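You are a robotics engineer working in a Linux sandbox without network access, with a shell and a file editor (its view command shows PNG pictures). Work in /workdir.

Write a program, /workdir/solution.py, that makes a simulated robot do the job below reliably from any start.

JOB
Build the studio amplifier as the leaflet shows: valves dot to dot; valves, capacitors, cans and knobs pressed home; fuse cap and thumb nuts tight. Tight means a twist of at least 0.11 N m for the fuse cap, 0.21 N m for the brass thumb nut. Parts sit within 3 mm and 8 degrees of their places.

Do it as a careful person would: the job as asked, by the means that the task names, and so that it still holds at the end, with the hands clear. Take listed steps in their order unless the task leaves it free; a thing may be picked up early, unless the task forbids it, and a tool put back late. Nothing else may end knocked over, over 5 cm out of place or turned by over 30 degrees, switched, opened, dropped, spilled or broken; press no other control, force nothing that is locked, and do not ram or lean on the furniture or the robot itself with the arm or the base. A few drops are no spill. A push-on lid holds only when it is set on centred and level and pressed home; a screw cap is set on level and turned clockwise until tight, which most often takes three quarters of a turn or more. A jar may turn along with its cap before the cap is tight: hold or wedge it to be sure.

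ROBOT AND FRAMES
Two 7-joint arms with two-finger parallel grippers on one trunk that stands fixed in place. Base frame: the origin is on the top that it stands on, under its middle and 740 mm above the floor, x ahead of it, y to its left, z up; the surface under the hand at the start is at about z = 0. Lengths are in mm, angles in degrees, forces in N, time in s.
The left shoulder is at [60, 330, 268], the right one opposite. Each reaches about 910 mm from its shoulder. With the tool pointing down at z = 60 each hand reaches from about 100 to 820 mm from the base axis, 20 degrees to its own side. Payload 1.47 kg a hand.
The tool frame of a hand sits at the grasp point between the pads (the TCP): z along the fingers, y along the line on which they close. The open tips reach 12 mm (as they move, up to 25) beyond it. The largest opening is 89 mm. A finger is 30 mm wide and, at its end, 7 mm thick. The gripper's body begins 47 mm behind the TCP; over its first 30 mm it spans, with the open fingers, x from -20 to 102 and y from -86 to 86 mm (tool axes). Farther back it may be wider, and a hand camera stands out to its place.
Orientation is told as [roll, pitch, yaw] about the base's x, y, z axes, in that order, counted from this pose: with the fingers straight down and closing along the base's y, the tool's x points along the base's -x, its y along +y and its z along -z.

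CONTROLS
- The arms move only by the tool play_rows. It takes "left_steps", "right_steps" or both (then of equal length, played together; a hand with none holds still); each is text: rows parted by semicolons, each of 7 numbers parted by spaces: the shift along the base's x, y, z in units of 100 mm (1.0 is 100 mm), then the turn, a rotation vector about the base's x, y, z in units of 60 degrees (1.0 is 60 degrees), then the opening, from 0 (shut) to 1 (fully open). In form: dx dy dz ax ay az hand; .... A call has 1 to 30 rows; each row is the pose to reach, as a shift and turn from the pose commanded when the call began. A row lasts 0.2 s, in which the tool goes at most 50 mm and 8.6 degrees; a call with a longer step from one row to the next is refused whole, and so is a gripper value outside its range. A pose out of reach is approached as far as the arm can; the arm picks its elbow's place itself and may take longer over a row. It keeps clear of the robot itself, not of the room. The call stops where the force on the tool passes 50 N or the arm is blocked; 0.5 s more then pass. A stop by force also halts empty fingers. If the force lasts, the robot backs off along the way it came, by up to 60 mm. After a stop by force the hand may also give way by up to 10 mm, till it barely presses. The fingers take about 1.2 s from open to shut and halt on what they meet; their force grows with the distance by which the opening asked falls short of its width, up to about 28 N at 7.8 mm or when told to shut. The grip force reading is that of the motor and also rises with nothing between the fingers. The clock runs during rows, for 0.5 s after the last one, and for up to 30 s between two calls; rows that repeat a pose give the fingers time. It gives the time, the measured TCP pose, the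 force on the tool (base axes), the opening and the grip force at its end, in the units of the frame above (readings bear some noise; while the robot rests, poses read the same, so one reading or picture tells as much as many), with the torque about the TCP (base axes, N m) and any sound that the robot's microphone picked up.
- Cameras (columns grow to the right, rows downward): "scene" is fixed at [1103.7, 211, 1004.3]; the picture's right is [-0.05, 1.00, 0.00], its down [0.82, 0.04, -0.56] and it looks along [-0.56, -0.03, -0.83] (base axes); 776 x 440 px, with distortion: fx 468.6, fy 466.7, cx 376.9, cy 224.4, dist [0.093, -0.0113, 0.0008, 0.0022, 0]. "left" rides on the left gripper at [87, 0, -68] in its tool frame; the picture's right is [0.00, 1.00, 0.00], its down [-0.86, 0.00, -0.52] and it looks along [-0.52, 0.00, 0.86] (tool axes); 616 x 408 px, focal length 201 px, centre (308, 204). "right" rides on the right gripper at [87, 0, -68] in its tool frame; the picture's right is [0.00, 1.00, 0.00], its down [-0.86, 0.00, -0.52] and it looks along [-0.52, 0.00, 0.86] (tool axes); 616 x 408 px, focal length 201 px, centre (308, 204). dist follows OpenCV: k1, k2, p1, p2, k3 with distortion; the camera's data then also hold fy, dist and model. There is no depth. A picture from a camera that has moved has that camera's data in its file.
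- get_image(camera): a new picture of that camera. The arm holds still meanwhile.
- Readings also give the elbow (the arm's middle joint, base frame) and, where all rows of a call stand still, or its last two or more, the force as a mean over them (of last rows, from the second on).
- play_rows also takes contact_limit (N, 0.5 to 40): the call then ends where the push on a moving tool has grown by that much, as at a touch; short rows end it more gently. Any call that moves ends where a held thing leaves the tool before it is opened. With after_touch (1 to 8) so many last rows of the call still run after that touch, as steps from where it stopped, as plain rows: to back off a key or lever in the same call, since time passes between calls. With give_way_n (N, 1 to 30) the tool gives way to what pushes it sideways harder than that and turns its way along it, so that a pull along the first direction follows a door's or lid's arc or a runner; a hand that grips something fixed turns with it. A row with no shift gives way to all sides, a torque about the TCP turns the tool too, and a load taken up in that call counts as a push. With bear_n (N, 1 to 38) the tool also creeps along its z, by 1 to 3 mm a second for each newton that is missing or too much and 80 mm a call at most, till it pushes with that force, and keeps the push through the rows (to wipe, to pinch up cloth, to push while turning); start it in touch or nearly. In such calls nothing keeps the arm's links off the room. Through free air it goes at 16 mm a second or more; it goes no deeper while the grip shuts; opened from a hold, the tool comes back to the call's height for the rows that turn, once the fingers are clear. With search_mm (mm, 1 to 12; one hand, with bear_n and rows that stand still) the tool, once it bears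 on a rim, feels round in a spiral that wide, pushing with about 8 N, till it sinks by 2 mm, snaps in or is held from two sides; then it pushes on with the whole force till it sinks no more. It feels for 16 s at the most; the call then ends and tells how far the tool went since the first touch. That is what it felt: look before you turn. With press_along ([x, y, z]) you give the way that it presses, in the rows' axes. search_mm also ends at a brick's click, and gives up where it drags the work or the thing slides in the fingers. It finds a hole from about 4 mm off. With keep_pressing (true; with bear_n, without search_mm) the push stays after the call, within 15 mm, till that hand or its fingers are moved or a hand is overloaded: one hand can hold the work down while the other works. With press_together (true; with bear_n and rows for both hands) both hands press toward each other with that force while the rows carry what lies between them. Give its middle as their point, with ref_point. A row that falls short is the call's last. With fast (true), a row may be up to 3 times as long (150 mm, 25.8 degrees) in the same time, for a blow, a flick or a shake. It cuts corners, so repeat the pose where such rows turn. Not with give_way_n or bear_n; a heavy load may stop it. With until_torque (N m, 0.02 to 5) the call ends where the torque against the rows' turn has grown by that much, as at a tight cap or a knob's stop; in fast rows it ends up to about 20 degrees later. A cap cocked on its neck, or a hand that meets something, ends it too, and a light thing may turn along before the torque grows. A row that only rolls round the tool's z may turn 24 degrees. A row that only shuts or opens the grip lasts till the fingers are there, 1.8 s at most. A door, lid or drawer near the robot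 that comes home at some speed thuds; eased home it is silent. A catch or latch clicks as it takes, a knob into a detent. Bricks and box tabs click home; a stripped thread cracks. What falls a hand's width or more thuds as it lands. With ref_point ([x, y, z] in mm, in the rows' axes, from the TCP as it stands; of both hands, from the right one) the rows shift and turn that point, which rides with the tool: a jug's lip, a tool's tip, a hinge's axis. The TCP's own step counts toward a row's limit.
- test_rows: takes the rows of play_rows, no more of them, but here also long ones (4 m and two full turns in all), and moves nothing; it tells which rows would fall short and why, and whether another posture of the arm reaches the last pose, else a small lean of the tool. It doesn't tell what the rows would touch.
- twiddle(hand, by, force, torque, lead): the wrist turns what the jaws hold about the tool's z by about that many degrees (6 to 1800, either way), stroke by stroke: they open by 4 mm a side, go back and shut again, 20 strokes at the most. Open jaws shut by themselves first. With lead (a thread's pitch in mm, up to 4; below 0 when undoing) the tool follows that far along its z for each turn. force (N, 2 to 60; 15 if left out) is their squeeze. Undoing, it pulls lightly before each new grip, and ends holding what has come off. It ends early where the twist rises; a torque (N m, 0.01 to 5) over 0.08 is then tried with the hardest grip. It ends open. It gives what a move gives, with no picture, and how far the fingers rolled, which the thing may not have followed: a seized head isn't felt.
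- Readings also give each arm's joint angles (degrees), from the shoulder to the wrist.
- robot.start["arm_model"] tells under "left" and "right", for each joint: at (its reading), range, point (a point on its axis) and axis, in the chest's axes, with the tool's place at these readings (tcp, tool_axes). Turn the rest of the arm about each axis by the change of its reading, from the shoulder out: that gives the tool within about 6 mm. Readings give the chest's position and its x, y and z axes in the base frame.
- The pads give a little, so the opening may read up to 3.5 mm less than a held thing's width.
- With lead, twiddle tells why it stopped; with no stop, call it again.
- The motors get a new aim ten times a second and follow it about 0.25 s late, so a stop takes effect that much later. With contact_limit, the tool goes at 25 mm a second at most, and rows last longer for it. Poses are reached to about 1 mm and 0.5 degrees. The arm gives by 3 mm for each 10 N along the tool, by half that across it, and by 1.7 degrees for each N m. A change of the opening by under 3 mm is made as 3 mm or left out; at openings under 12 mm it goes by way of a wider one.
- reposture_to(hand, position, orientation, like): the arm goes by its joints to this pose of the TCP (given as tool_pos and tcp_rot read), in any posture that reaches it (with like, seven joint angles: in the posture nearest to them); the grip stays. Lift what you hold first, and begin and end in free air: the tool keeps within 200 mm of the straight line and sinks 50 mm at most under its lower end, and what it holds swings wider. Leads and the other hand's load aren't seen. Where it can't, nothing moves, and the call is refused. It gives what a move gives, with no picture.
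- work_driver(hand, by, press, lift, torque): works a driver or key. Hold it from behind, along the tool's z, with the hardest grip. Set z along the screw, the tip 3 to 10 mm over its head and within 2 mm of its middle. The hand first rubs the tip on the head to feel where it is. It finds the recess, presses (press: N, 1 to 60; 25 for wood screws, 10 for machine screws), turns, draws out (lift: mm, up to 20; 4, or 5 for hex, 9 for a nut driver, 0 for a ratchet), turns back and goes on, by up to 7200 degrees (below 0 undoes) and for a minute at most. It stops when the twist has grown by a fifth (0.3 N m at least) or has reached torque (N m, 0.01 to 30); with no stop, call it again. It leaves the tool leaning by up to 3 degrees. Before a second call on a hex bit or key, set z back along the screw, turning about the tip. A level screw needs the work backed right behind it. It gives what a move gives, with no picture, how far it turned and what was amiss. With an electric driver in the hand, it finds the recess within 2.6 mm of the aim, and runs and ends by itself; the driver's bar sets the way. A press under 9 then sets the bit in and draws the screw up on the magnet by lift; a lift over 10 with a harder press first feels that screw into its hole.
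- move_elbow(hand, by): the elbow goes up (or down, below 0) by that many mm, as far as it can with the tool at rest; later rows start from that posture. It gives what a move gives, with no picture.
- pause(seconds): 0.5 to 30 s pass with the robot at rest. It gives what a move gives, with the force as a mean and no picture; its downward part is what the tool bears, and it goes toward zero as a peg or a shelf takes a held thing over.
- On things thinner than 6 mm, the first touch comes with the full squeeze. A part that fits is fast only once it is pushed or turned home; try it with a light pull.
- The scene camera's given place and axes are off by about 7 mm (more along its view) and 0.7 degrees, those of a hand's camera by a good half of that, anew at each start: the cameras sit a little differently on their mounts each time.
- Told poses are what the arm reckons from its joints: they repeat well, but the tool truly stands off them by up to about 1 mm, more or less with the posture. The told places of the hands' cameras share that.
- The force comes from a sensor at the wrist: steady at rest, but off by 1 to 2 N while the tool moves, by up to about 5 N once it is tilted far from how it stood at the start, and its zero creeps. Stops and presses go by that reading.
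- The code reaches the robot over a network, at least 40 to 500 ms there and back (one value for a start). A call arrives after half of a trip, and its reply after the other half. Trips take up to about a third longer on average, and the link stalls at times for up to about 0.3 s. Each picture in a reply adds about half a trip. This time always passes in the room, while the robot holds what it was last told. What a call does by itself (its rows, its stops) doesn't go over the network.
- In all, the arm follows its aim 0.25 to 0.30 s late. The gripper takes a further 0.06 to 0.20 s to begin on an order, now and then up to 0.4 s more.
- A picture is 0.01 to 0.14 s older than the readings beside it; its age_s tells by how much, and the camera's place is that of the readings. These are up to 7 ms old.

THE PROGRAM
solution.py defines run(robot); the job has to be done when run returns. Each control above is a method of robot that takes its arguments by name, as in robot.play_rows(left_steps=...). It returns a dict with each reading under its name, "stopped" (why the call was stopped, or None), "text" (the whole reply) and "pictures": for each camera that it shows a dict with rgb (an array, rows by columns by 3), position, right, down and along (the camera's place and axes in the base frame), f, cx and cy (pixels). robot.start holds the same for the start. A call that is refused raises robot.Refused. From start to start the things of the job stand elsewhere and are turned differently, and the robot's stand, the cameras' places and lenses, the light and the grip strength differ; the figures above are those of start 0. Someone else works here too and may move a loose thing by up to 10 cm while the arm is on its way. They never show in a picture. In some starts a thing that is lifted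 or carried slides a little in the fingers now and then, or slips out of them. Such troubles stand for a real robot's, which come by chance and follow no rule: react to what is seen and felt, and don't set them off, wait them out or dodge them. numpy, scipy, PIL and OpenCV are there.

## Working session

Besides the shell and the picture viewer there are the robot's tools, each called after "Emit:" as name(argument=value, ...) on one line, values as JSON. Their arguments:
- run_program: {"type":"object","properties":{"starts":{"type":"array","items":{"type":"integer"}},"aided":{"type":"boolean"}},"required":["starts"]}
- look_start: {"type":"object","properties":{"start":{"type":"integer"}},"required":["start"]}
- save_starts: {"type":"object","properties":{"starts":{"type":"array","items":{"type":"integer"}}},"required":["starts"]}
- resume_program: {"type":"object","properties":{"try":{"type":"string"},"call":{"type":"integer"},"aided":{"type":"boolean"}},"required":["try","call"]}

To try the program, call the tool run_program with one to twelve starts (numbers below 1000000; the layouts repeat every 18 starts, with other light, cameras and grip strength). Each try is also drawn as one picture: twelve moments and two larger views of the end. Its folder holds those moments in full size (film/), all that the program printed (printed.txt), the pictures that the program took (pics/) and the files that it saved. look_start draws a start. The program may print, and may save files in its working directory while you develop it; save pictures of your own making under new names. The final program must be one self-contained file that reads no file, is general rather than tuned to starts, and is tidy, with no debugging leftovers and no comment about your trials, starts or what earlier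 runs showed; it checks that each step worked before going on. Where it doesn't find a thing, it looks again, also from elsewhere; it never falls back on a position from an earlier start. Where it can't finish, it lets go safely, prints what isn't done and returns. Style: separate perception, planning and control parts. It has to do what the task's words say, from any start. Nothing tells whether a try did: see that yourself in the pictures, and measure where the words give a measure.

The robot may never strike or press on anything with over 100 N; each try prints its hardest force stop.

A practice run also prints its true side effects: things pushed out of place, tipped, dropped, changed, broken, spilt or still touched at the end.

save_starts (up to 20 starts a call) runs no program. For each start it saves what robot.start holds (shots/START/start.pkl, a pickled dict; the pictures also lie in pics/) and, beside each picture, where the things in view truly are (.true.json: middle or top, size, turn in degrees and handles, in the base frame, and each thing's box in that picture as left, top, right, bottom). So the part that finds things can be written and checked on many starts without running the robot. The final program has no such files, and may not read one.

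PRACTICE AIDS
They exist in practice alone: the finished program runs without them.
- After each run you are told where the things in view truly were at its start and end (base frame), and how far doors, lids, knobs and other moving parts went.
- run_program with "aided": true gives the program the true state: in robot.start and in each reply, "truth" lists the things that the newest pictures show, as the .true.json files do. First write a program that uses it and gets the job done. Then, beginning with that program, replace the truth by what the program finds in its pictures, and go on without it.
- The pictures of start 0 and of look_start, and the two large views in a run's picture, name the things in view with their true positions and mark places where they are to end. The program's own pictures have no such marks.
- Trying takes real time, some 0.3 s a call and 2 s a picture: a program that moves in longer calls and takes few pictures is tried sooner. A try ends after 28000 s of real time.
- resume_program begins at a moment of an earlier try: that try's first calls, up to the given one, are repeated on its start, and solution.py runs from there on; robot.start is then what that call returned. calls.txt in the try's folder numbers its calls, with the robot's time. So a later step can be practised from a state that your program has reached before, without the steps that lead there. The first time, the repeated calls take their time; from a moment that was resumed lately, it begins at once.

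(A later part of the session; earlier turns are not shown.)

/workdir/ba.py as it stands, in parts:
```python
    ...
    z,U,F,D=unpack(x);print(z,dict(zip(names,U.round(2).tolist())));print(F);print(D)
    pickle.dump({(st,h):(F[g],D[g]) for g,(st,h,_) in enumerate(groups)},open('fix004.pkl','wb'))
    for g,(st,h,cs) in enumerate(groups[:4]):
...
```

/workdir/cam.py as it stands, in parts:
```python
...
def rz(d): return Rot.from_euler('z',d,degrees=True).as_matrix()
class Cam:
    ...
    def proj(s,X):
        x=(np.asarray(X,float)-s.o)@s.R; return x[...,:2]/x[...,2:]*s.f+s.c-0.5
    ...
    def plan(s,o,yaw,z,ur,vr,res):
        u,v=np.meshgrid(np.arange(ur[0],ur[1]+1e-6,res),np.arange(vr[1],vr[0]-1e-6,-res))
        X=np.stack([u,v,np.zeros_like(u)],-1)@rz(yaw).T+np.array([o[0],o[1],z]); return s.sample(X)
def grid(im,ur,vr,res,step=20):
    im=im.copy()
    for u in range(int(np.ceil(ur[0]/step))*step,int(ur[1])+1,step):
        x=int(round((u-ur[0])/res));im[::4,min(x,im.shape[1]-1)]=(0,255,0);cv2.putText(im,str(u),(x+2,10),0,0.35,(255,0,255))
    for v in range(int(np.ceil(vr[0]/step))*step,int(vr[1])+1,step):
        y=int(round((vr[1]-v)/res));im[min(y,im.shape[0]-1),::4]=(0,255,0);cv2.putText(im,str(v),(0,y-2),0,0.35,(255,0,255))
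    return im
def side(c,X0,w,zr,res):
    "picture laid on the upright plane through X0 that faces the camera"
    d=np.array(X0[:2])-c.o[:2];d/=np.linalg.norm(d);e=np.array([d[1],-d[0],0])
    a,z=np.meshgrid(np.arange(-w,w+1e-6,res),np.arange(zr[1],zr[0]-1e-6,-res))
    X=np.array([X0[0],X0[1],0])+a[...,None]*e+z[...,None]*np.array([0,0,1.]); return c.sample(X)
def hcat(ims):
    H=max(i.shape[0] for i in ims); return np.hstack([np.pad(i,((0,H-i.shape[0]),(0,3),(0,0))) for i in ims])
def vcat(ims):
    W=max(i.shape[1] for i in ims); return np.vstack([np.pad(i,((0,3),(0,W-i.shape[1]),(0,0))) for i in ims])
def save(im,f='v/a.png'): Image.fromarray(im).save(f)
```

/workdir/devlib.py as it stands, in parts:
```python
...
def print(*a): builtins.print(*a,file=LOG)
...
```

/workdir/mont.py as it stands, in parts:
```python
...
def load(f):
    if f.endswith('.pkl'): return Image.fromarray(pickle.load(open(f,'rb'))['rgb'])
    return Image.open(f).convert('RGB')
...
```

View /workdir/v/a.png

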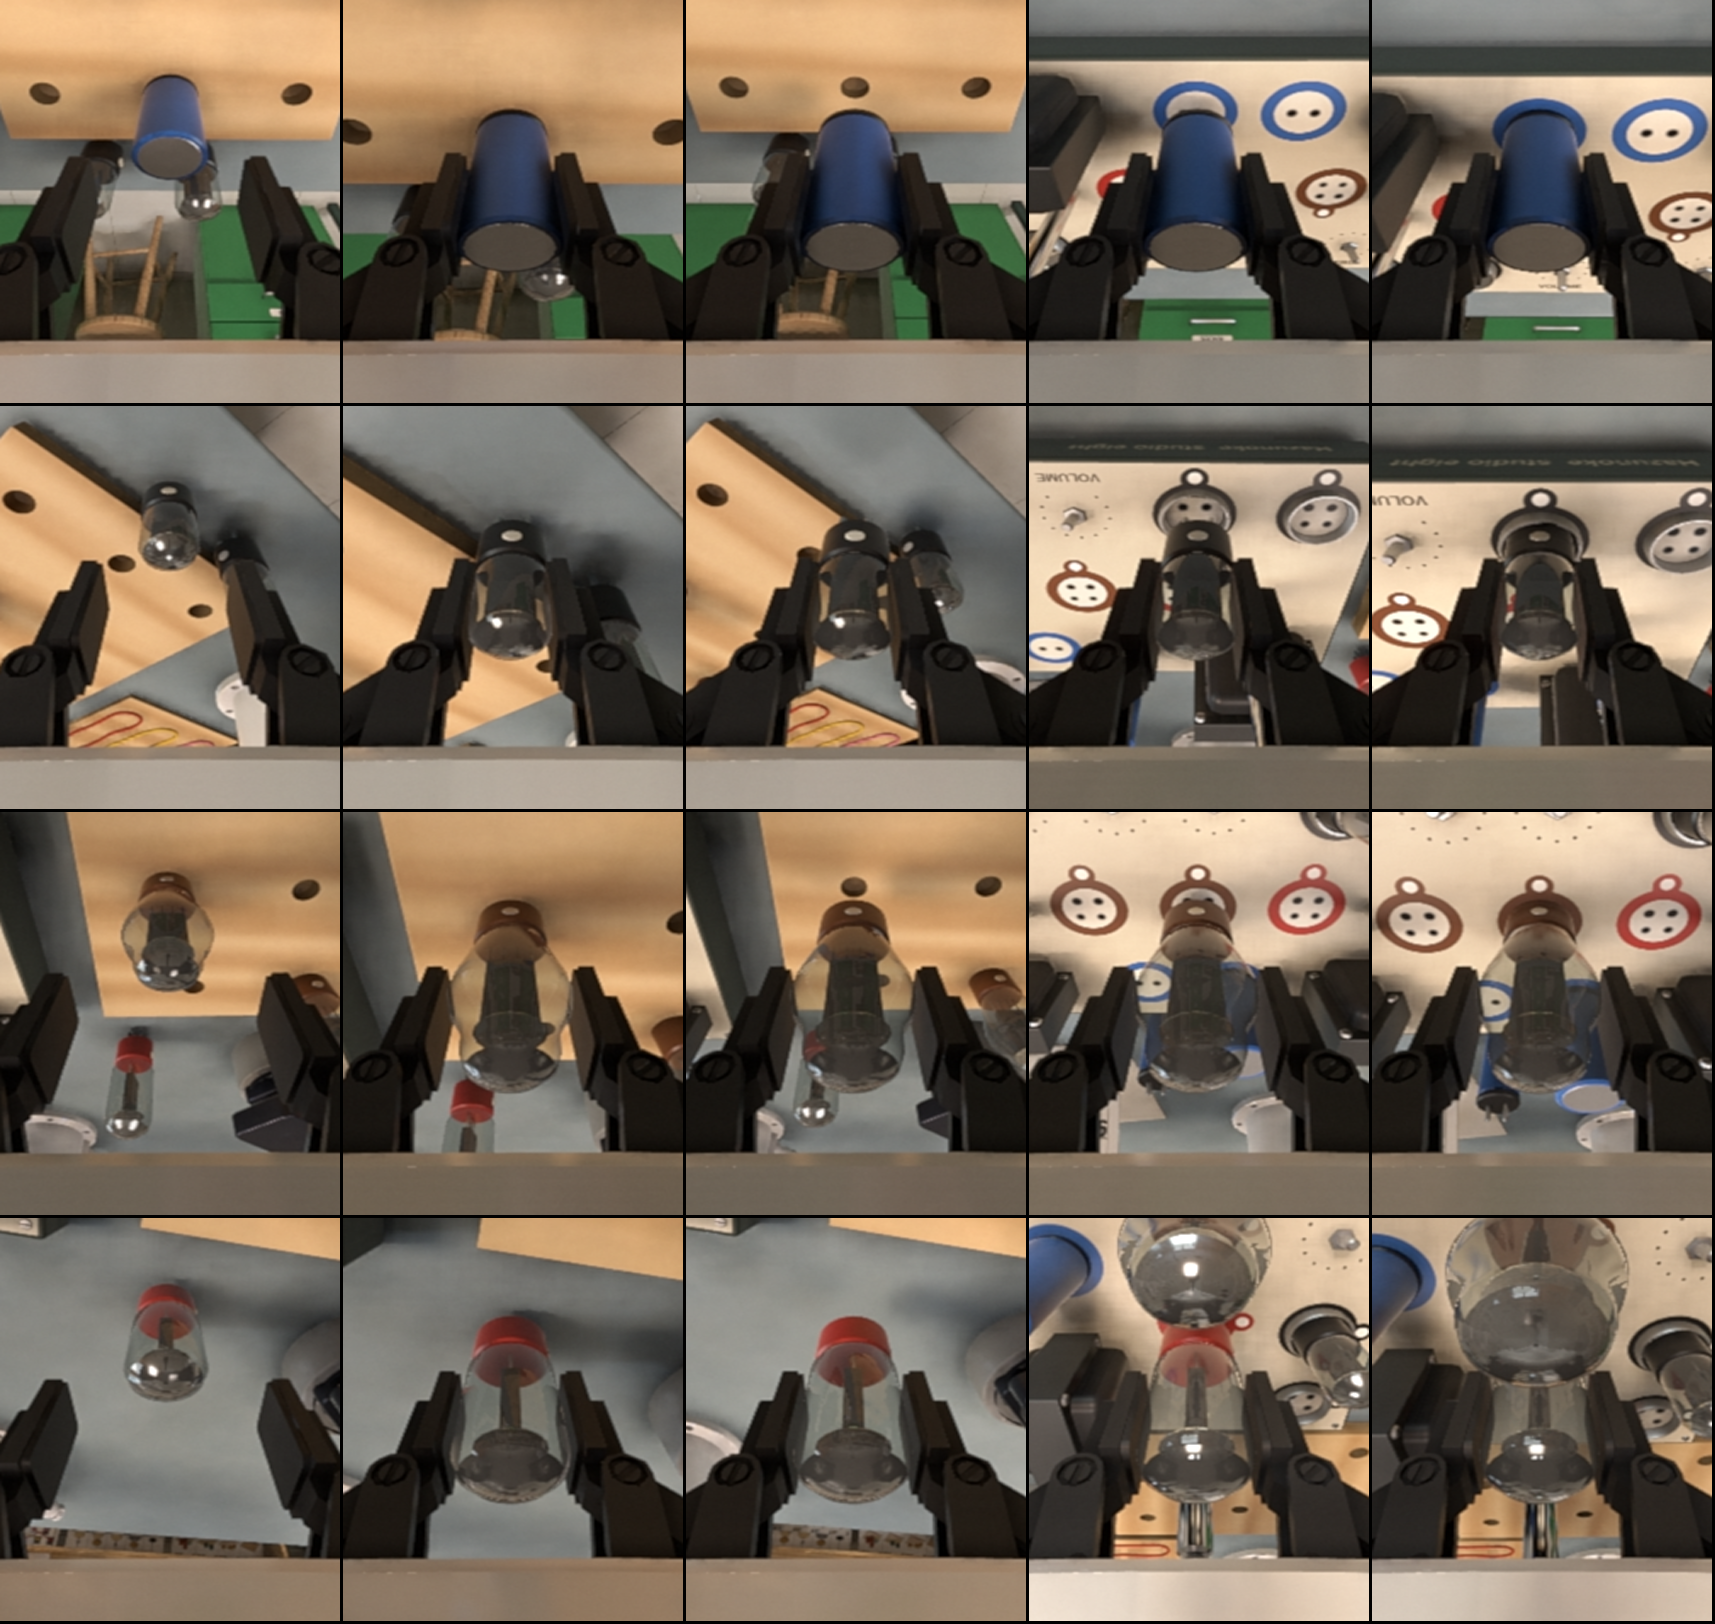

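```bash
cd /workdir && python - <<'E'
from cam import *
fx=pickle.load(open('fix004.pkl','rb'))
F,D=fx[(0,'r')]
o=(400+D[0],138+D[1]);yaw=45+D[2]
rows=[]
for u in(-102,102):
    row=[]
    for f in ['rc0','rc1','rc2','rc3','rc4','rc5','rc6','rc7','rc8','rf9','rf10','rf11','rf12']:
        c=Cam(f'runs/004_start0/p_{f}.pkl',F)
        X=rz(yaw)@np.array([u,0,0])+np.array([*o,0])
        d=X[:2]-c.o[:2]
        im=side(c,X,16,(135,195),0.25)
        im=grid(im,(-16,16),(135,195),0.25,10)
        cv2.putText(im,f'{np.degrees(np.arctan2(d[1],d[0]))-yaw:.0f} {np.hypot(*d):.0f} {c.o[2]:.0f}',(0,235),0,0.4,(255,255,0))
        row.append(im)
    rows.append(hcat(row))
save(vcat(rows))
E
```

```text
(no output)
```

View /workdir/v/a.png

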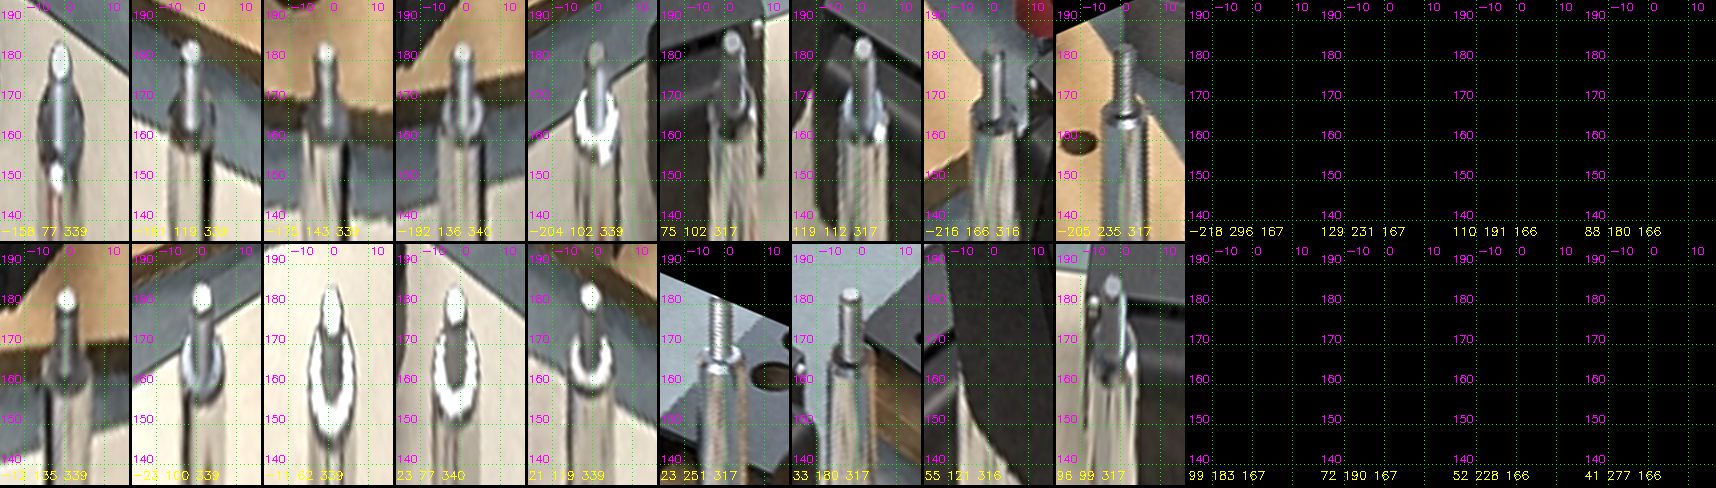

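```bash
cd /workdir && python - <<'E'
from cam import *
fx=pickle.load(open('fix004.pkl','rb'))
F,D=fx[(0,'r')]
o=(400+D[0],138+D[1]);yaw=45+D[2]
ims=[]
def box(im,c,lo,hi,col):
    P=np.array([[x,y,z] for x in(lo[0],hi[0]) for y in (lo[1],hi[1]) for z in (lo[2],hi[2])],float)@rz(yaw).T+np.array([*o,0])
    uv=(c.proj(P)+0.5)*S
    for i in range(8):
        for b in(1,2,4):
            if i&b==0: cv2.line(im,tuple(int(x) for x in uv[i]),tuple(int(x) for x in uv[i|b]),col,1,cv2.LINE_AA)
S=1.5
for f in ['rc0','rc3','rc5','rc7','rf9','rf11']:
    c=Cam(f'runs/004_start0/p_{f}.pkl',F)
    im=cv2.resize(c.rgb,None,fx=S,fy=S,interpolation=cv2.INTER_CUBIC); im=(255*(im/255.)**0.6).astype(np.uint8)
    box(im,c,(-146,42,50),(-76,98,120),(0,255,0));box(im,c,(85,42,50),(155,98,120),(0,255,0)); box(im,c,(-170,-105,0),(170,105,50),(255,0,255))
    ims.append(im[:480])
save(vcat([hcat(ims[i:i+2]) for i in (0,2,4)]))
E
```

```text
(no output)
```

View /workdir/v/a.png

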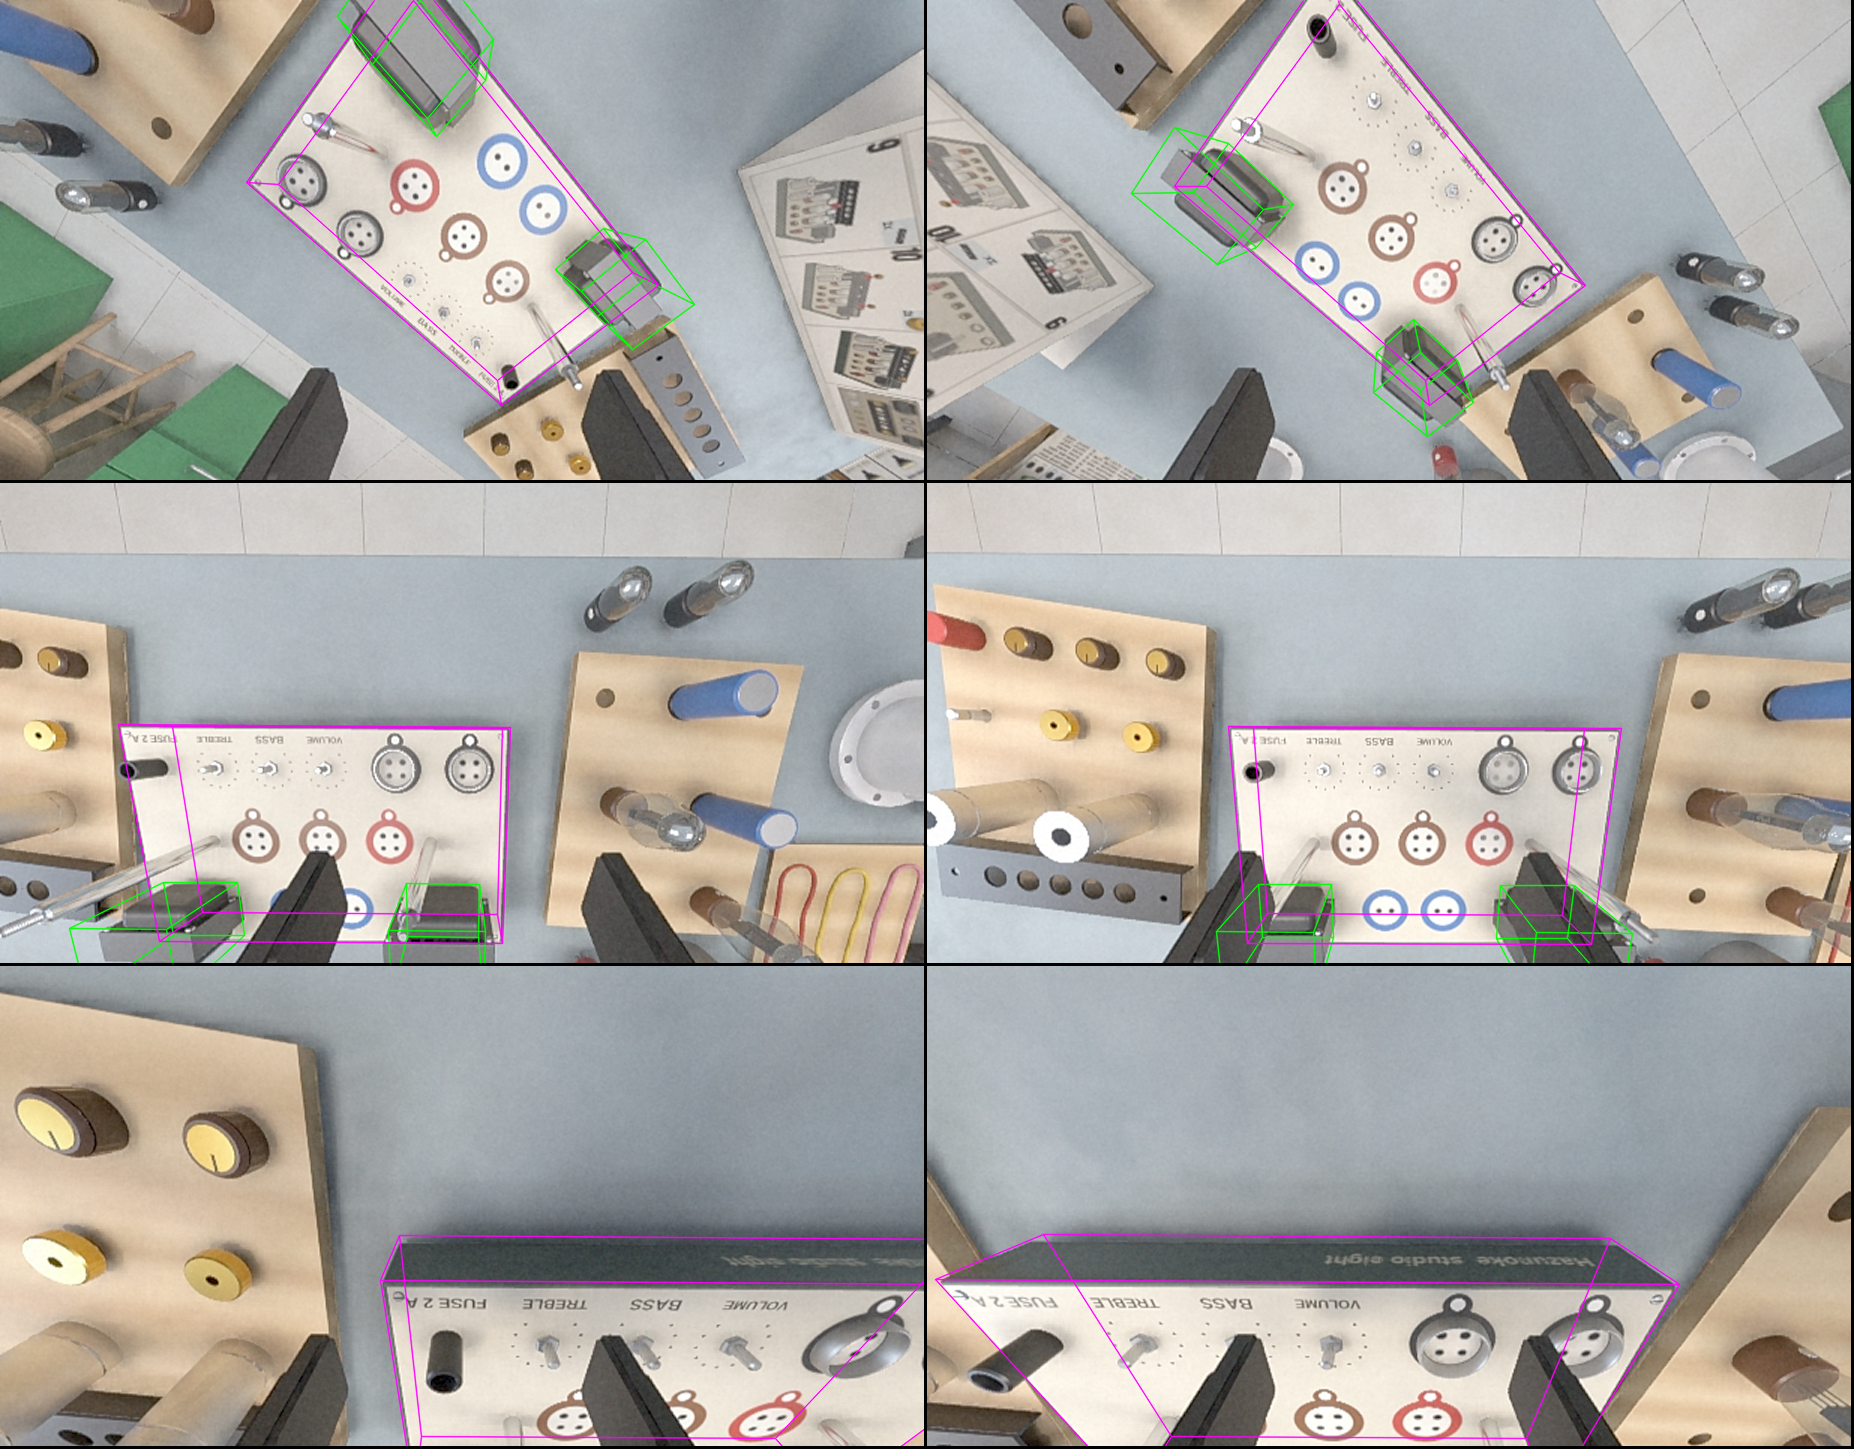

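```bash
cd /workdir && python - <<'E'
from cam import *
def sproj(p,X):
    R=np.array([p['right'],p['down'],p['along']]);x=(np.array(X,float)-p['position'])@R.T
    K=np.array([[p['f'],0,p['cx']],[0,p.get('fy',p['f']),p['cy']],[0,0,1.]])
    return cv2.projectPoints(x.reshape(-1,3),np.zeros(3),np.zeros(3),K,np.array(p.get('dist',np.zeros(5)),float))[0].reshape(-1,2),x[...,2]
caps=[((-15,12,0),(-15,12,45),48),((-15,12,45),(-15,12,110),35),((0,35,130),(-70,-50,130),35),((-15,10,130),(-130,-30,520),28)]
ims=[]
P=[pickle.load(open(f'shots/{s}/start.pkl','rb'))['pictures']['scene'] for s in (2,9,12,14,15,11)]+[pickle.load(open(f'runs/006_start4/p_{n}.pkl','rb')) for n in('rec12','rec13','rec14','rec15','dri5','dri6')]
for p in P:
    S=2 if 'dist' in p else 1
    im=cv2.resize(p['rgb'],None,fx=S,fy=S,interpolation=cv2.INTER_CUBIC); im=(255*(im/255.)**0.7).astype(np.uint8)
    for a,b,r in caps:
        uv,z=sproj(p,[a,b])
        if z.min()<20: 
            b=np.array(a)+(np.array(b)-a)*0.4; uv,z=sproj(p,[a,b])
        if z.min()<20: continue
        uv=(uv*S).astype(int);cv2.line(im,tuple(uv[0]),tuple(uv[1]),(0,255,0))
        for k in(0,1): cv2.circle(im,tuple(uv[k]),int(r*p['f']/z[k]*S),(255,0,255))
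    if S==2:
        c=(sproj(p,[(-15,12,200)])[0][0]*S).astype(int); x0=np.clip(c[0]-308,0,im.shape[1]-616);y0=np.clip(c[1]-204,0,im.shape[0]-408)
        im=im[y0:y0+408,x0:x0+616]
    ims.append(im)
save(vcat([hcat(ims[i:i+3]) for i in (0,3,6,9)]))
E
```

```text
(no output)
```

View /workdir/v/a.png

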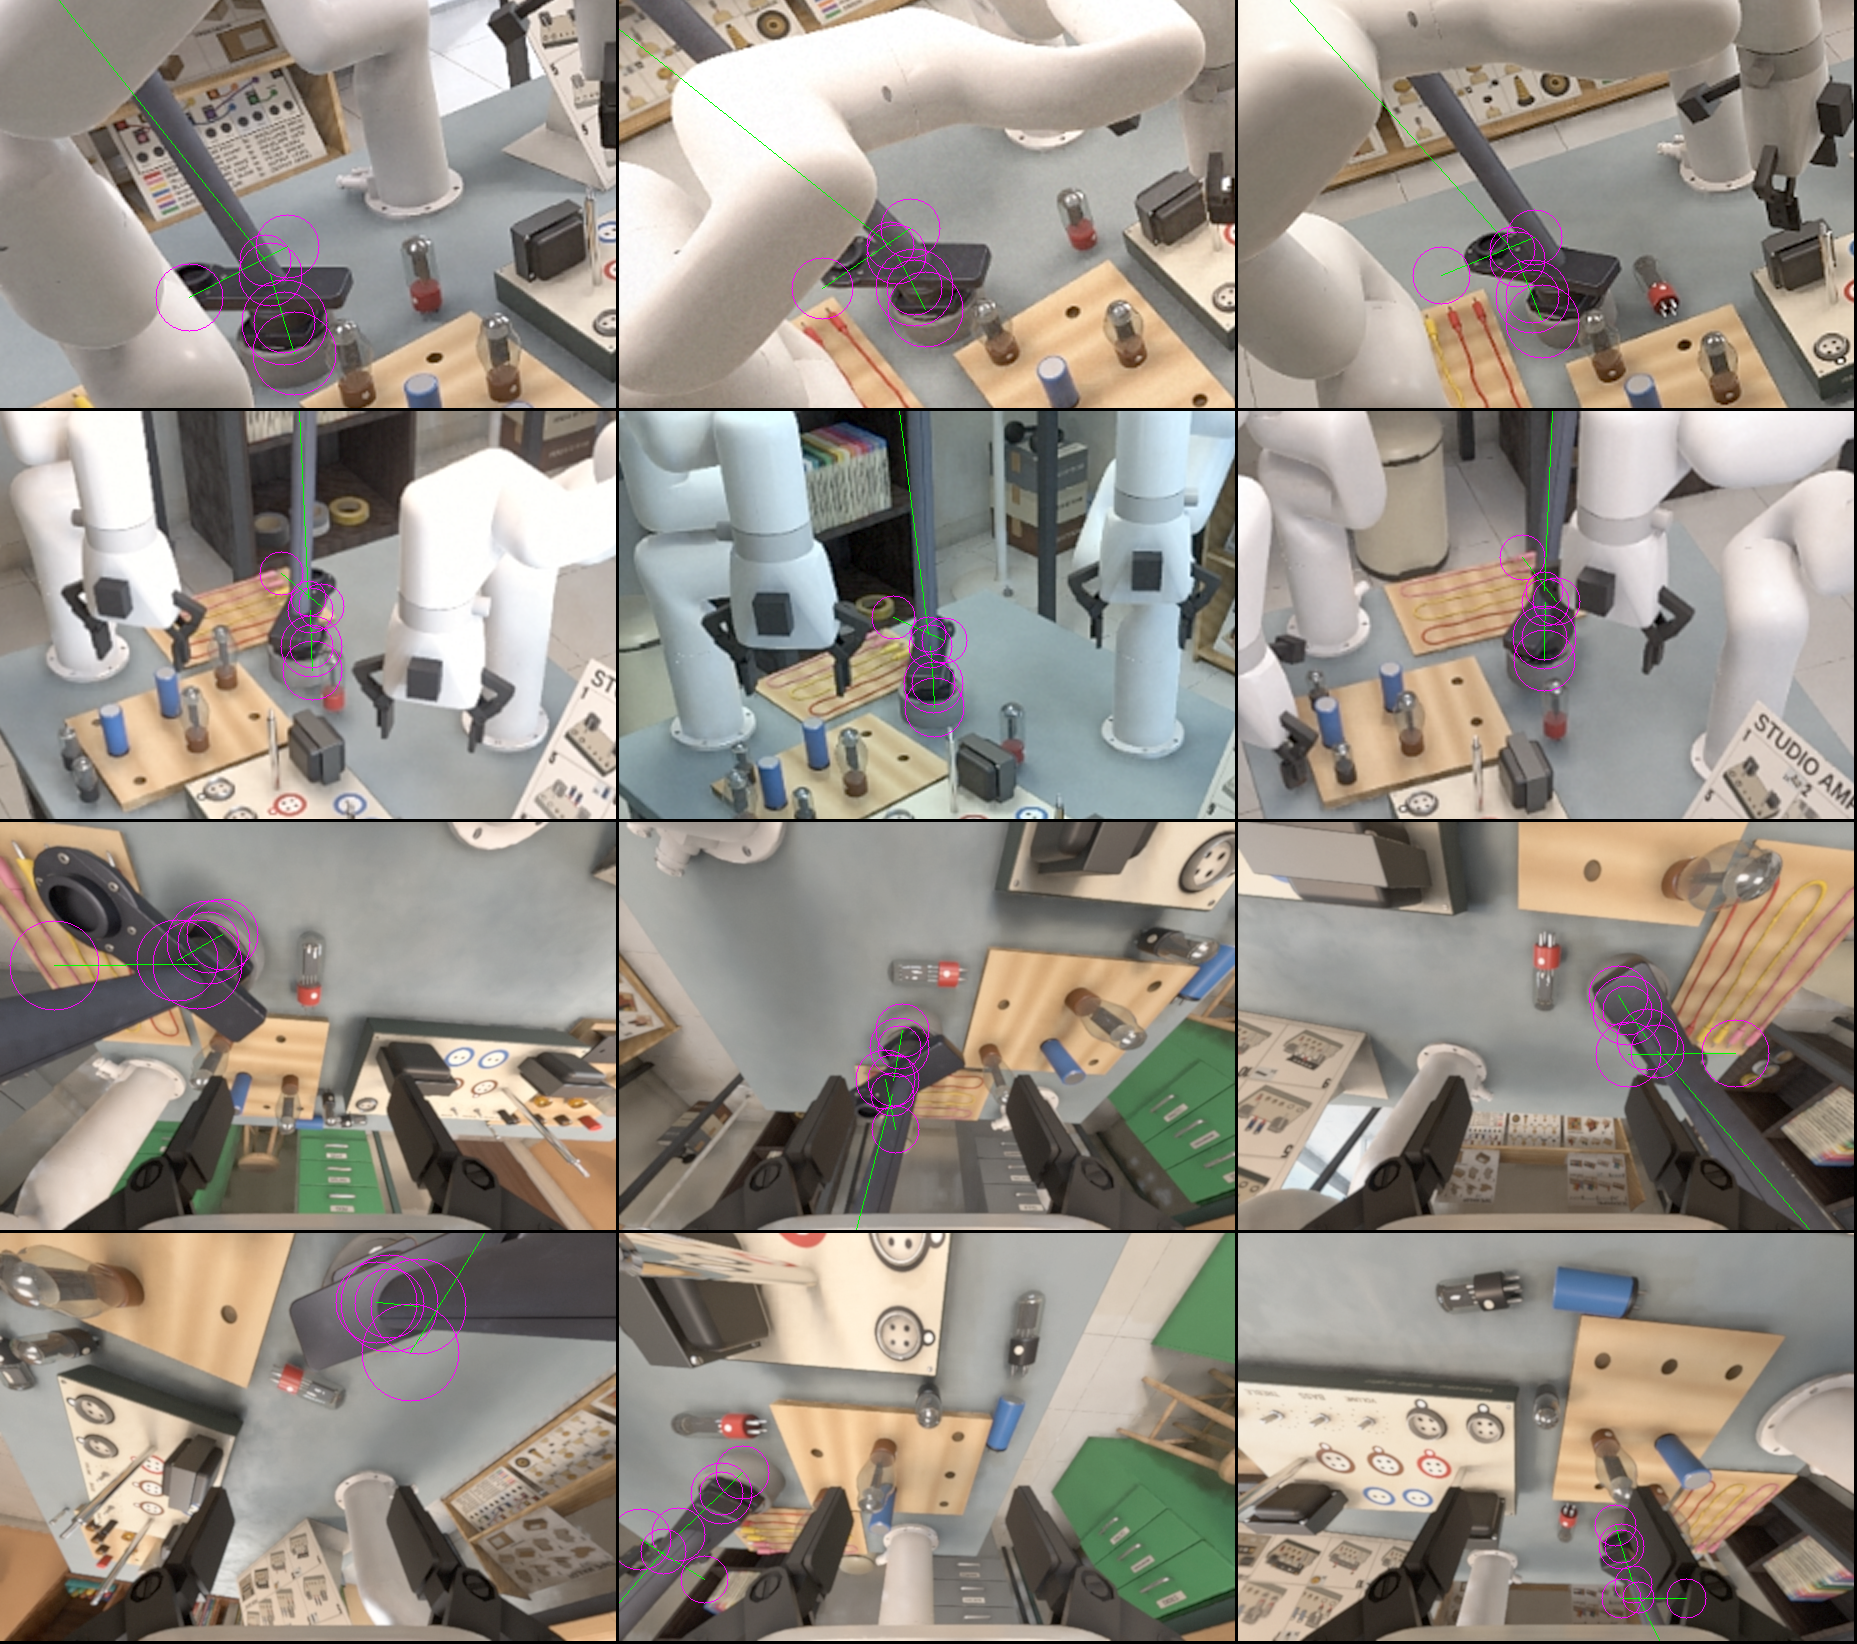

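```bash
mkdir -p /workdir/src && cd /workdir/src && cat > 10_geometry.py <<'E'
"""Builds the studio amplifier of the leaflet with two arms.

The file has five parts: geometry, the kit's dimensions, perception, planning and control, followed by the job itself.
Lengths are in mm and angles in degrees; a pose is a 4 x 4 matrix in the base frame unless something else is said.
"""
from dataclasses import dataclass, field
from functools import cached_property, lru_cache
from itertools import product

import cv2
import numpy as np
from scipy import ndimage
from scipy.spatial.transform import Rotation

# ======================================================================================================================
# Geometry
# ======================================================================================================================

X, Y, Z = np.eye(3)
FINGERS_DOWN = np.diag([-1.0, 1.0, -1.0])


def norm(v):
    return np.linalg.norm(v, axis=-1)


def unit(v):
    v = np.asarray(v, float)
    return v / np.maximum(norm(v), 1e-9)[..., None]


def wrap(angle):
    return (angle + 180) % 360 - 180


def turn(axis, angle):
    """Rotation matrix about an axis."""
    return Rotation.from_rotvec(unit(axis) * angle, degrees=True).as_matrix()


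def rotation_vector(matrix):
    return Rotation.from_matrix(matrix).as_rotvec(degrees=True)


def angle_between(a, b):
    return np.degrees(np.arccos(np.clip(np.sum(unit(a) * unit(b), axis=-1), -1, 1)))


def bearing(v):
    """Direction of a vector seen from above."""
    return np.degrees(np.arctan2(v[1], v[0]))


def spokes(angles):
    """Level unit vectors at these bearings."""
    a = np.radians(angles)
    return np.stack([np.cos(a), np.sin(a), np.zeros_like(a)], axis=-1)


def pose_of(position=(0, 0, 0), axes=np.eye(3)):
    pose = np.eye(4)
    pose[:3, :3], pose[:3, 3] = axes, position
    return pose


def place(pose, points):
    """Points of a body's own frame in the frame that its pose is given in."""
    return np.asarray(points, float) @ pose[:3, :3].T + pose[:3, 3]


def unplace(pose, points):
    return (np.asarray(points, float) - pose[:3, 3]) @ pose[:3, :3]


def inverse(pose):
    return pose_of(-pose[:3, 3] @ pose[:3, :3], pose[:3, :3].T)


def shifted(pose, shift):
    return pose_of(pose[:3, 3] + shift, pose[:3, :3])


def swung(pose, rotation, centre):
    """The pose turned about a point."""
    return pose_of(rotation @ (pose[:3, 3] - centre) + centre, rotation @ pose[:3, :3])


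def least_turn(a, b):
    """The smallest rotation that takes direction a to direction b."""
    axis = np.cross(a, b)
    if norm(axis) < 1e-9:
        axis = np.cross(a, X if abs(a[0]) < 0.9 else Y)
    return turn(axis, angle_between(a, b))


def tool_axes(heading, lean=0.0):
    """A tool that points down with its camera behind the fingers; leaning swings the fingers forward."""
    return turn(Z, heading) @ turn(Y, -lean) @ FINGERS_DOWN


def heading_of(tool):
    return bearing(tool[:3, 1]) - 90


@dataclass
class Solid:
    """An upright prism of its own frame with rounded sides: a box, or a cylinder if rounded all the way."""
    pose: np.ndarray
    half: np.ndarray
    rounding: float = 0.0

    @staticmethod
    def box(low, high):
        low, high = np.array(low, float), np.array(high, float)
        return Solid(pose_of((low + high) / 2), (high - low) / 2)

    @staticmethod
    def cylinder(x, y, bottom, top, radius):
        return Solid(pose_of((x, y, (bottom + top) / 2)), np.array([radius, radius, (top - bottom) / 2]), radius)

    def placed(self, pose):
        return Solid(pose @ self.pose, self.half, self.rounding)

    def distance(self, points):
        """Signed distance from the surface, below zero inside."""
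        q = np.abs(unplace(self.pose, points))
        a, b = q[..., 0] - (self.half[0] - self.rounding), q[..., 1] - (self.half[1] - self.rounding)
        side = np.hypot(np.maximum(a, 0), np.maximum(b, 0)) + np.minimum(np.maximum(a, b), 0) - self.rounding
        end = q[..., 2] - self.half[2]
        return np.hypot(np.maximum(side, 0), np.maximum(end, 0)) + np.minimum(np.maximum(side, end), 0)

    def hides(self, eye, points):
        """Which points lie behind this solid, seen from the eye."""
        origin = unplace(self.pose, eye)
        ray = unplace(self.pose, points) - origin
        ray = np.where(np.abs(ray) < 1e-9, 1e-9, ray)
        a, b = (-self.half - origin) / ray, (self.half - origin) / ray
        enter, leave = np.minimum(a, b).max(axis=-1), np.maximum(a, b).min(axis=-1)
        if self.rounding:
            square = ray[..., 0] ** 2 + ray[..., 1] ** 2
            middle = -(ray[..., :2] @ origin[:2]) / square
            reach = np.sqrt(np.maximum(middle ** 2 - (origin[:2] @ origin[:2] - self.rounding ** 2) / square, 0))
            enter, leave = np.maximum(enter, middle - reach), np.minimum(leave, middle + reach)
        return (enter < leave) & (leave > 0) & (enter < 1 - 1.5 / norm(ray))

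    def skin(self, spacing):
        """Points all over the surface of the enclosing box."""
        ticks = [np.linspace(-h, h, int(np.ceil(2 * h / spacing)) + 1) for h in self.half]
        grid = np.stack(np.meshgrid(*ticks), axis=-1).reshape(-1, 3)
        grid = grid[np.isclose(np.abs(grid), self.half).any(axis=1)]
        if self.rounding:
            grid[:, :2] *= np.minimum(1, self.rounding / np.maximum(norm(grid[:, :2]), 1e-9))[:, None]
        return place(self.pose, grid)


def clearance(solids, points, horizon=40.0):
    """Distance of each point from the nearest solid, as far as the horizon."""
    flat = points.reshape(-1, 3)
    least = np.full(len(flat), horizon)
    for solid in solids:
        extent = np.abs(solid.pose[:3, :3]) @ solid.half + horizon
        near = np.flatnonzero(np.abs(flat[:, 2] - solid.pose[2, 3]) < extent[2])
        near = near[(np.abs(flat[near, :2] - solid.pose[:2, 3]) < extent[:2]).all(axis=1)]
        least[near] = np.minimum(least[near], solid.distance(flat[near]))
    return least.reshape(points.shape[:-1])


def hidden(solids, eye, points):
    behind = np.zeros(points.shape[:-1], bool)
    for solid in solids:
        behind |= solid.hides(eye, points)
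    return behind


E
cat > 20_robot_shape.py <<'E'
# ======================================================================================================================
# Dimensions: the robot
# ======================================================================================================================

FULL_OPENING = 88.8
CAMERA_IN_TOOL = np.array([87.3, 0.0, -68.0])
CAMERA_TILT = 31.1                                   # between the fingers and the hand camera's line of sight
SHOULDERS = {"left": np.array([60.0, 330.0, 268.0]), "right": np.array([60.0, -330.0, 268.0])}

STAND = [Solid.cylinder(-8, 0, 0, 100, 50),          # the mast between the arms: foot, bracket and tube
         Solid.box((-140, -30, 85), (62, 30, 138)),
         Solid.cylinder(0, 0, 0, 700, 30).placed(pose_of((-10, 0, 130), turn(Y, -17))),
         *(Solid.cylinder(x, y, 0, 330, 68) for x, y, _ in SHOULDERS.values())]
BENCH = Solid.box((-1500, -1500, -100), (1500, 1500, 0))


def fingertip(opening):
    """How far the fingers reach beyond the TCP at an opening."""
    return 55 * np.sqrt(1 - ((opening - 18) / 110) ** 2) - 30


def finger_solids(opening):
    """The two fingers with their links, in the tool's frame."""
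    tip, pad = fingertip(opening), opening / 2
    steps = [(15, 0, 7, tip - 12, tip), (15, 0, 12, tip - 37, tip - 12), (15, 3, 22, tip - 50, tip - 37),
             (19, 8, 41, -77, tip - 50)]
    return [Solid.box((-x, min(s * (pad + a), s * (pad + b)), low), (x, max(s * (pad + a), s * (pad + b)), high))
            for x, a, b, low, high in steps for s in (-1, 1)]


HAND_SOLIDS = [Solid.box((-20, -50, -77), (20, 50, -47)),        # palm
               Solid.box((-40, -62, -150), (40, 62, -72)),       # housing
               Solid.box((-66, -22, -135), (-40, 22, -85)),      # the box on its front
               Solid.box((66, -26, -100), (104, 26, -47)),       # camera
               Solid.box((40, -15, -150), (95, 15, -90)),        # the camera's stalk
               Solid.cylinder(0, 0, -280, -150, 52)]             # wrist


E
cd /workdir && cat src/10_geometry.py src/20_robot_shape.py > t.py && python - <<'E'
from t import *
from cam import Cam,hcat,vcat,save,pickle
def draw(im,c,sol,S,col):
    for s in sol:
        P=place(s.pose,np.array(list(product((-1,1),repeat=3)))*s.half)
        for i in range(8):
            for b in(1,2,4):
                if i&b==0:
                    L=np.linspace(P[i],P[i|b],12); L=L[((L-c.o)@c.R)[:,2]>8]
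                    if len(L)>1: cv2.polylines(im,[np.clip((c.proj(L)+.5)*S,-5000,5000).astype(np.int32)],False,col,1,cv2.LINE_AA)
ims=[];S=1.5
fx=pickle.load(open('fix004.pkl','rb'))
for f,F in [('006_start4/p_rec12',None),('006_start4/p_rec15',None),('006_start2/p_driver0held',fx[2,'r'][0]),('006_start2/p_out0pre',fx[2,'r'][0])]:
    c=Cam(f'runs/{f}.pkl',np.zeros(6) if F is None else F)
    im=cv2.resize(c.rgb,None,fx=S,fy=S,interpolation=cv2.INTER_CUBIC); im=(255*(im/255.)**0.5).astype(np.uint8)
    T=pose_of(*c.p['tool'])
    if F is None: draw(im,c,STAND[:3],S,(0,255,0))
    else: draw(im,c,[s.placed(T) for s in finger_solids(c.p['width'])+HAND_SOLIDS[:2]],S,(255,0,255))
    ims.append(im)
save(vcat([hcat(ims[:2]),hcat(ims[2:])]))
E
```

```text
(no output)
```

View /workdir/v/a.png

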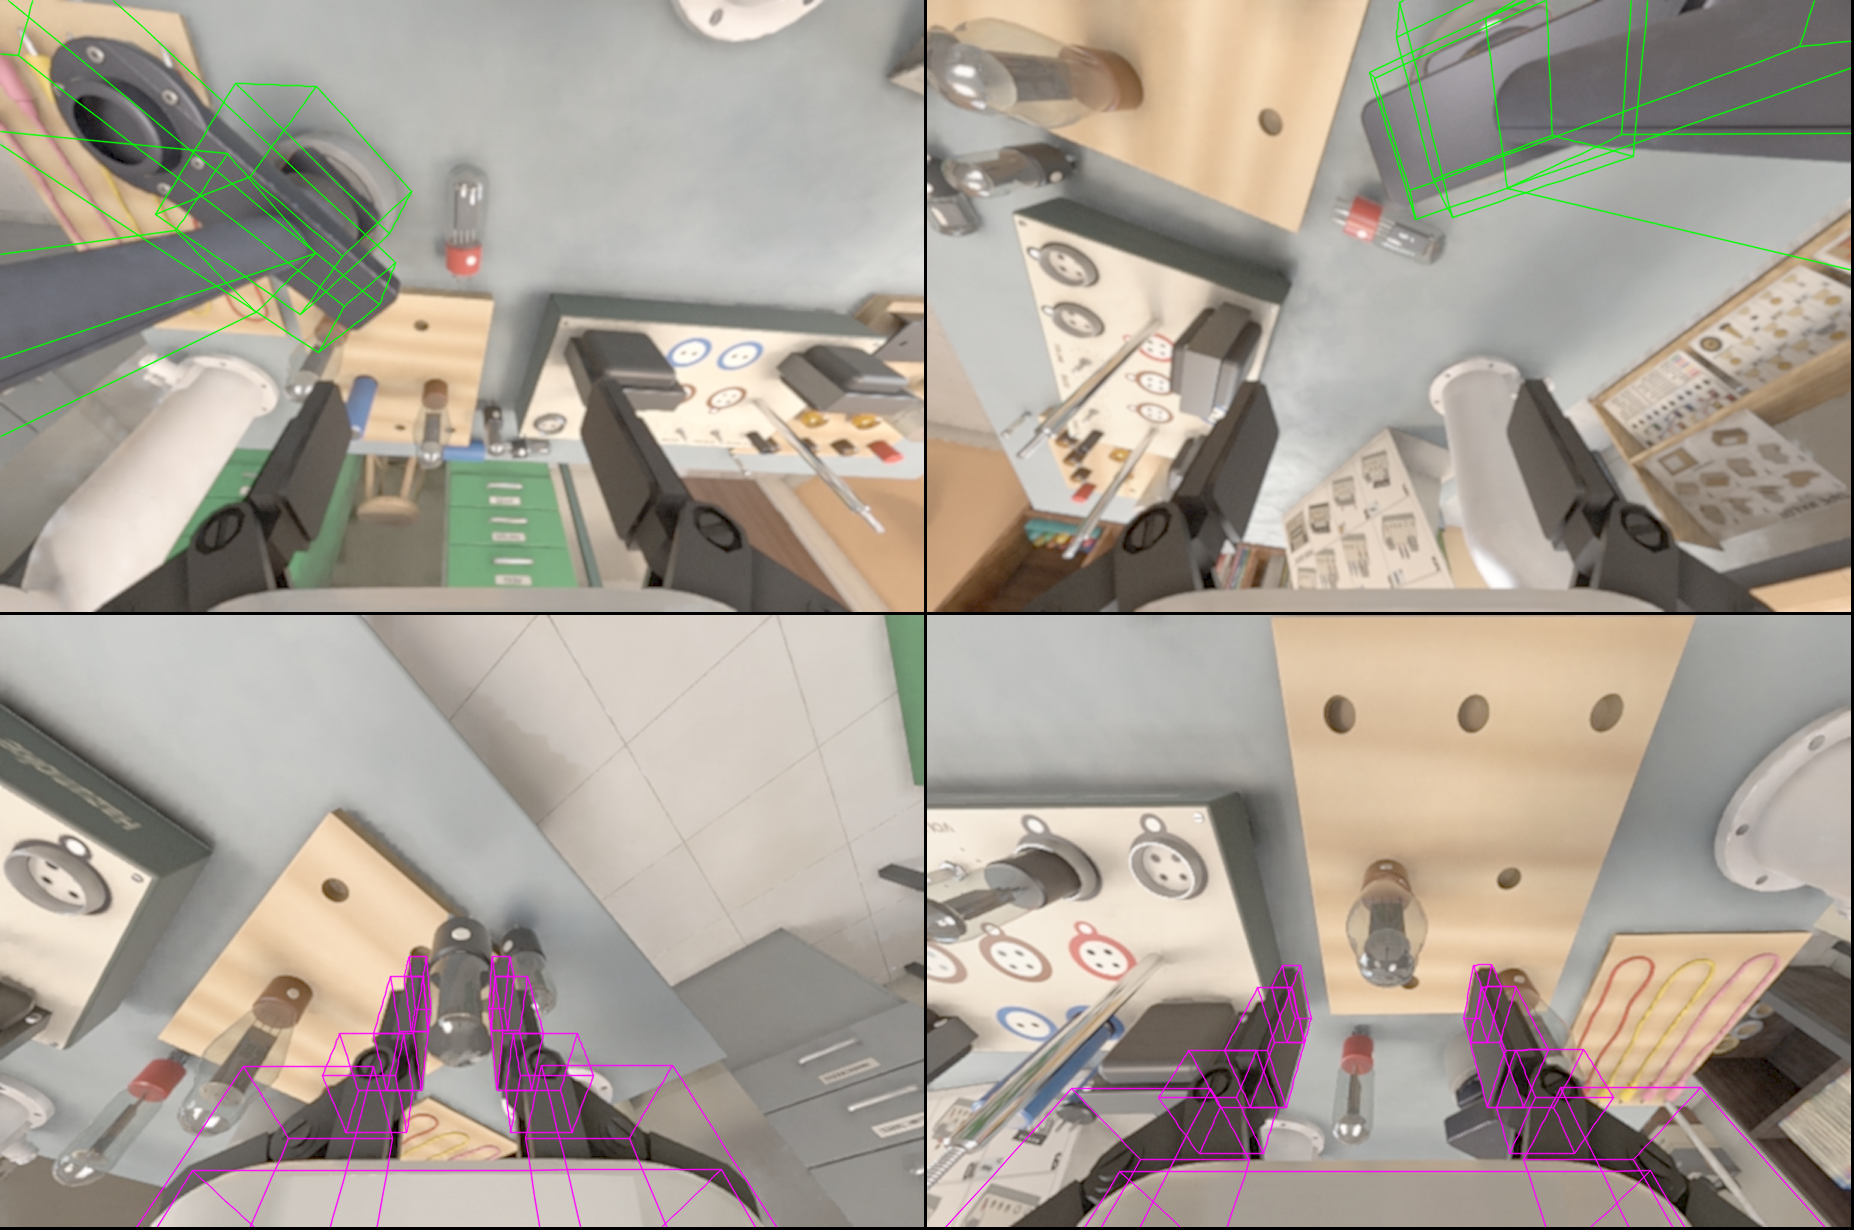

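```bash
cd /workdir && sed -i 's/(62, 30, 138)/(70, 31, 138)/' src/20_robot_shape.py && python - <<'E'
from cam import *
fx=pickle.load(open('fix004.pkl','rb'))
ims=[]
def G(im): return (255*(im/255.)**0.6).astype(np.uint8)
res=0.2
for f,nm,L in [('dri8','driver',80),('can0','driver',80),('can0','can cap',85),('rec14','rect',107),('rec15','rect',107)]:
    c=Cam(f'runs/006_start4/p_{f}.pkl')
    t=[t for t in c.p['truth'] if t['name'].startswith(nm) and t['tilt']>80][0]
    print(t)
    best=None
    yaw=t['yaw'] if nm!='can cap' else t['yaw']
    im=c.plan(t['centre'][:2],yaw+180,t['centre'][2],(-25,25),(-65,65),res)
    ims.append(grid(G(im),(-25,25),(-65,65),res,10))
F=fx[(2,'r')][0]
for f,nm,k in [('006_start2/p_out0pre','output',0),('004_start2/p_rf12','output',0),]:
    c=Cam(f'runs/{f}.pkl',F)
    T=sorted([t for t in c.p['truth'] if t['name'].startswith(nm)],key=lambda t:-t['centre'][0]);t=T[0];print(t,c.o)
    ims.append(grid(G(side(c,t['centre'],28,(0,130),res)),(-28,28),(0,130),res,10))
save(hcat(ims))
E
```

```text
{'name': 'driver valve', 'centre': [443.0, -92.0, 14.0], 'size': [29.0, 29.0, 80.0], 'yaw': -33.0, 'tilt': 92, 'foot_top_z': [-7.0, 36.0]}
{'name': 'driver valve', 'centre': [443.0, -92.0, 14.0], 'size': [29.0, 29.0, 80.0], 'yaw': -33.0, 'tilt': 92, 'foot_top_z': [-7.0, 36.0]}
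{'name': 'can capacitor', 'centre': [370.0, -178.0, 16.0], 'size': [33.0, 33.0, 85.0], 'yaw': 134.0, 'tilt': 90, 'foot_top_z': [-3.0, 36.0]}
{'name': 'rectifier valve', 'centre': [90.0, 69.0, 18.0], 'size': [36.0, 36.0, 107.0], 'yaw': 47.0, 'tilt': 90, 'foot_top_z': [-6.0, 42.0]}
{'name': 'rectifier valve', 'centre': [90.0, 69.0, 18.0], 'size': [36.0, 36.0, 107.0], 'yaw': 47.0, 'tilt': 90, 'foot_top_z': [-6.0, 42.0]}
{'name': 'output valve', 'centre': [244.0, -81.0, 65.0], 'size': [45.0, 45.0, 117.0], 'yaw': 45.0, 'tilt': 0, 'foot_top_z': [6.0, 123.0]} [ 306.72 -143.99  224.67]
{'name': 'output valve', 'centre': [244.0, -81.0, 65.0], 'size': [45.0, 45.0, 117.0], 'yaw': 45.0, 'tilt': 0, 'foot_top_z': [6.0, 123.0]} [451.32 -70.2  170.96]
```

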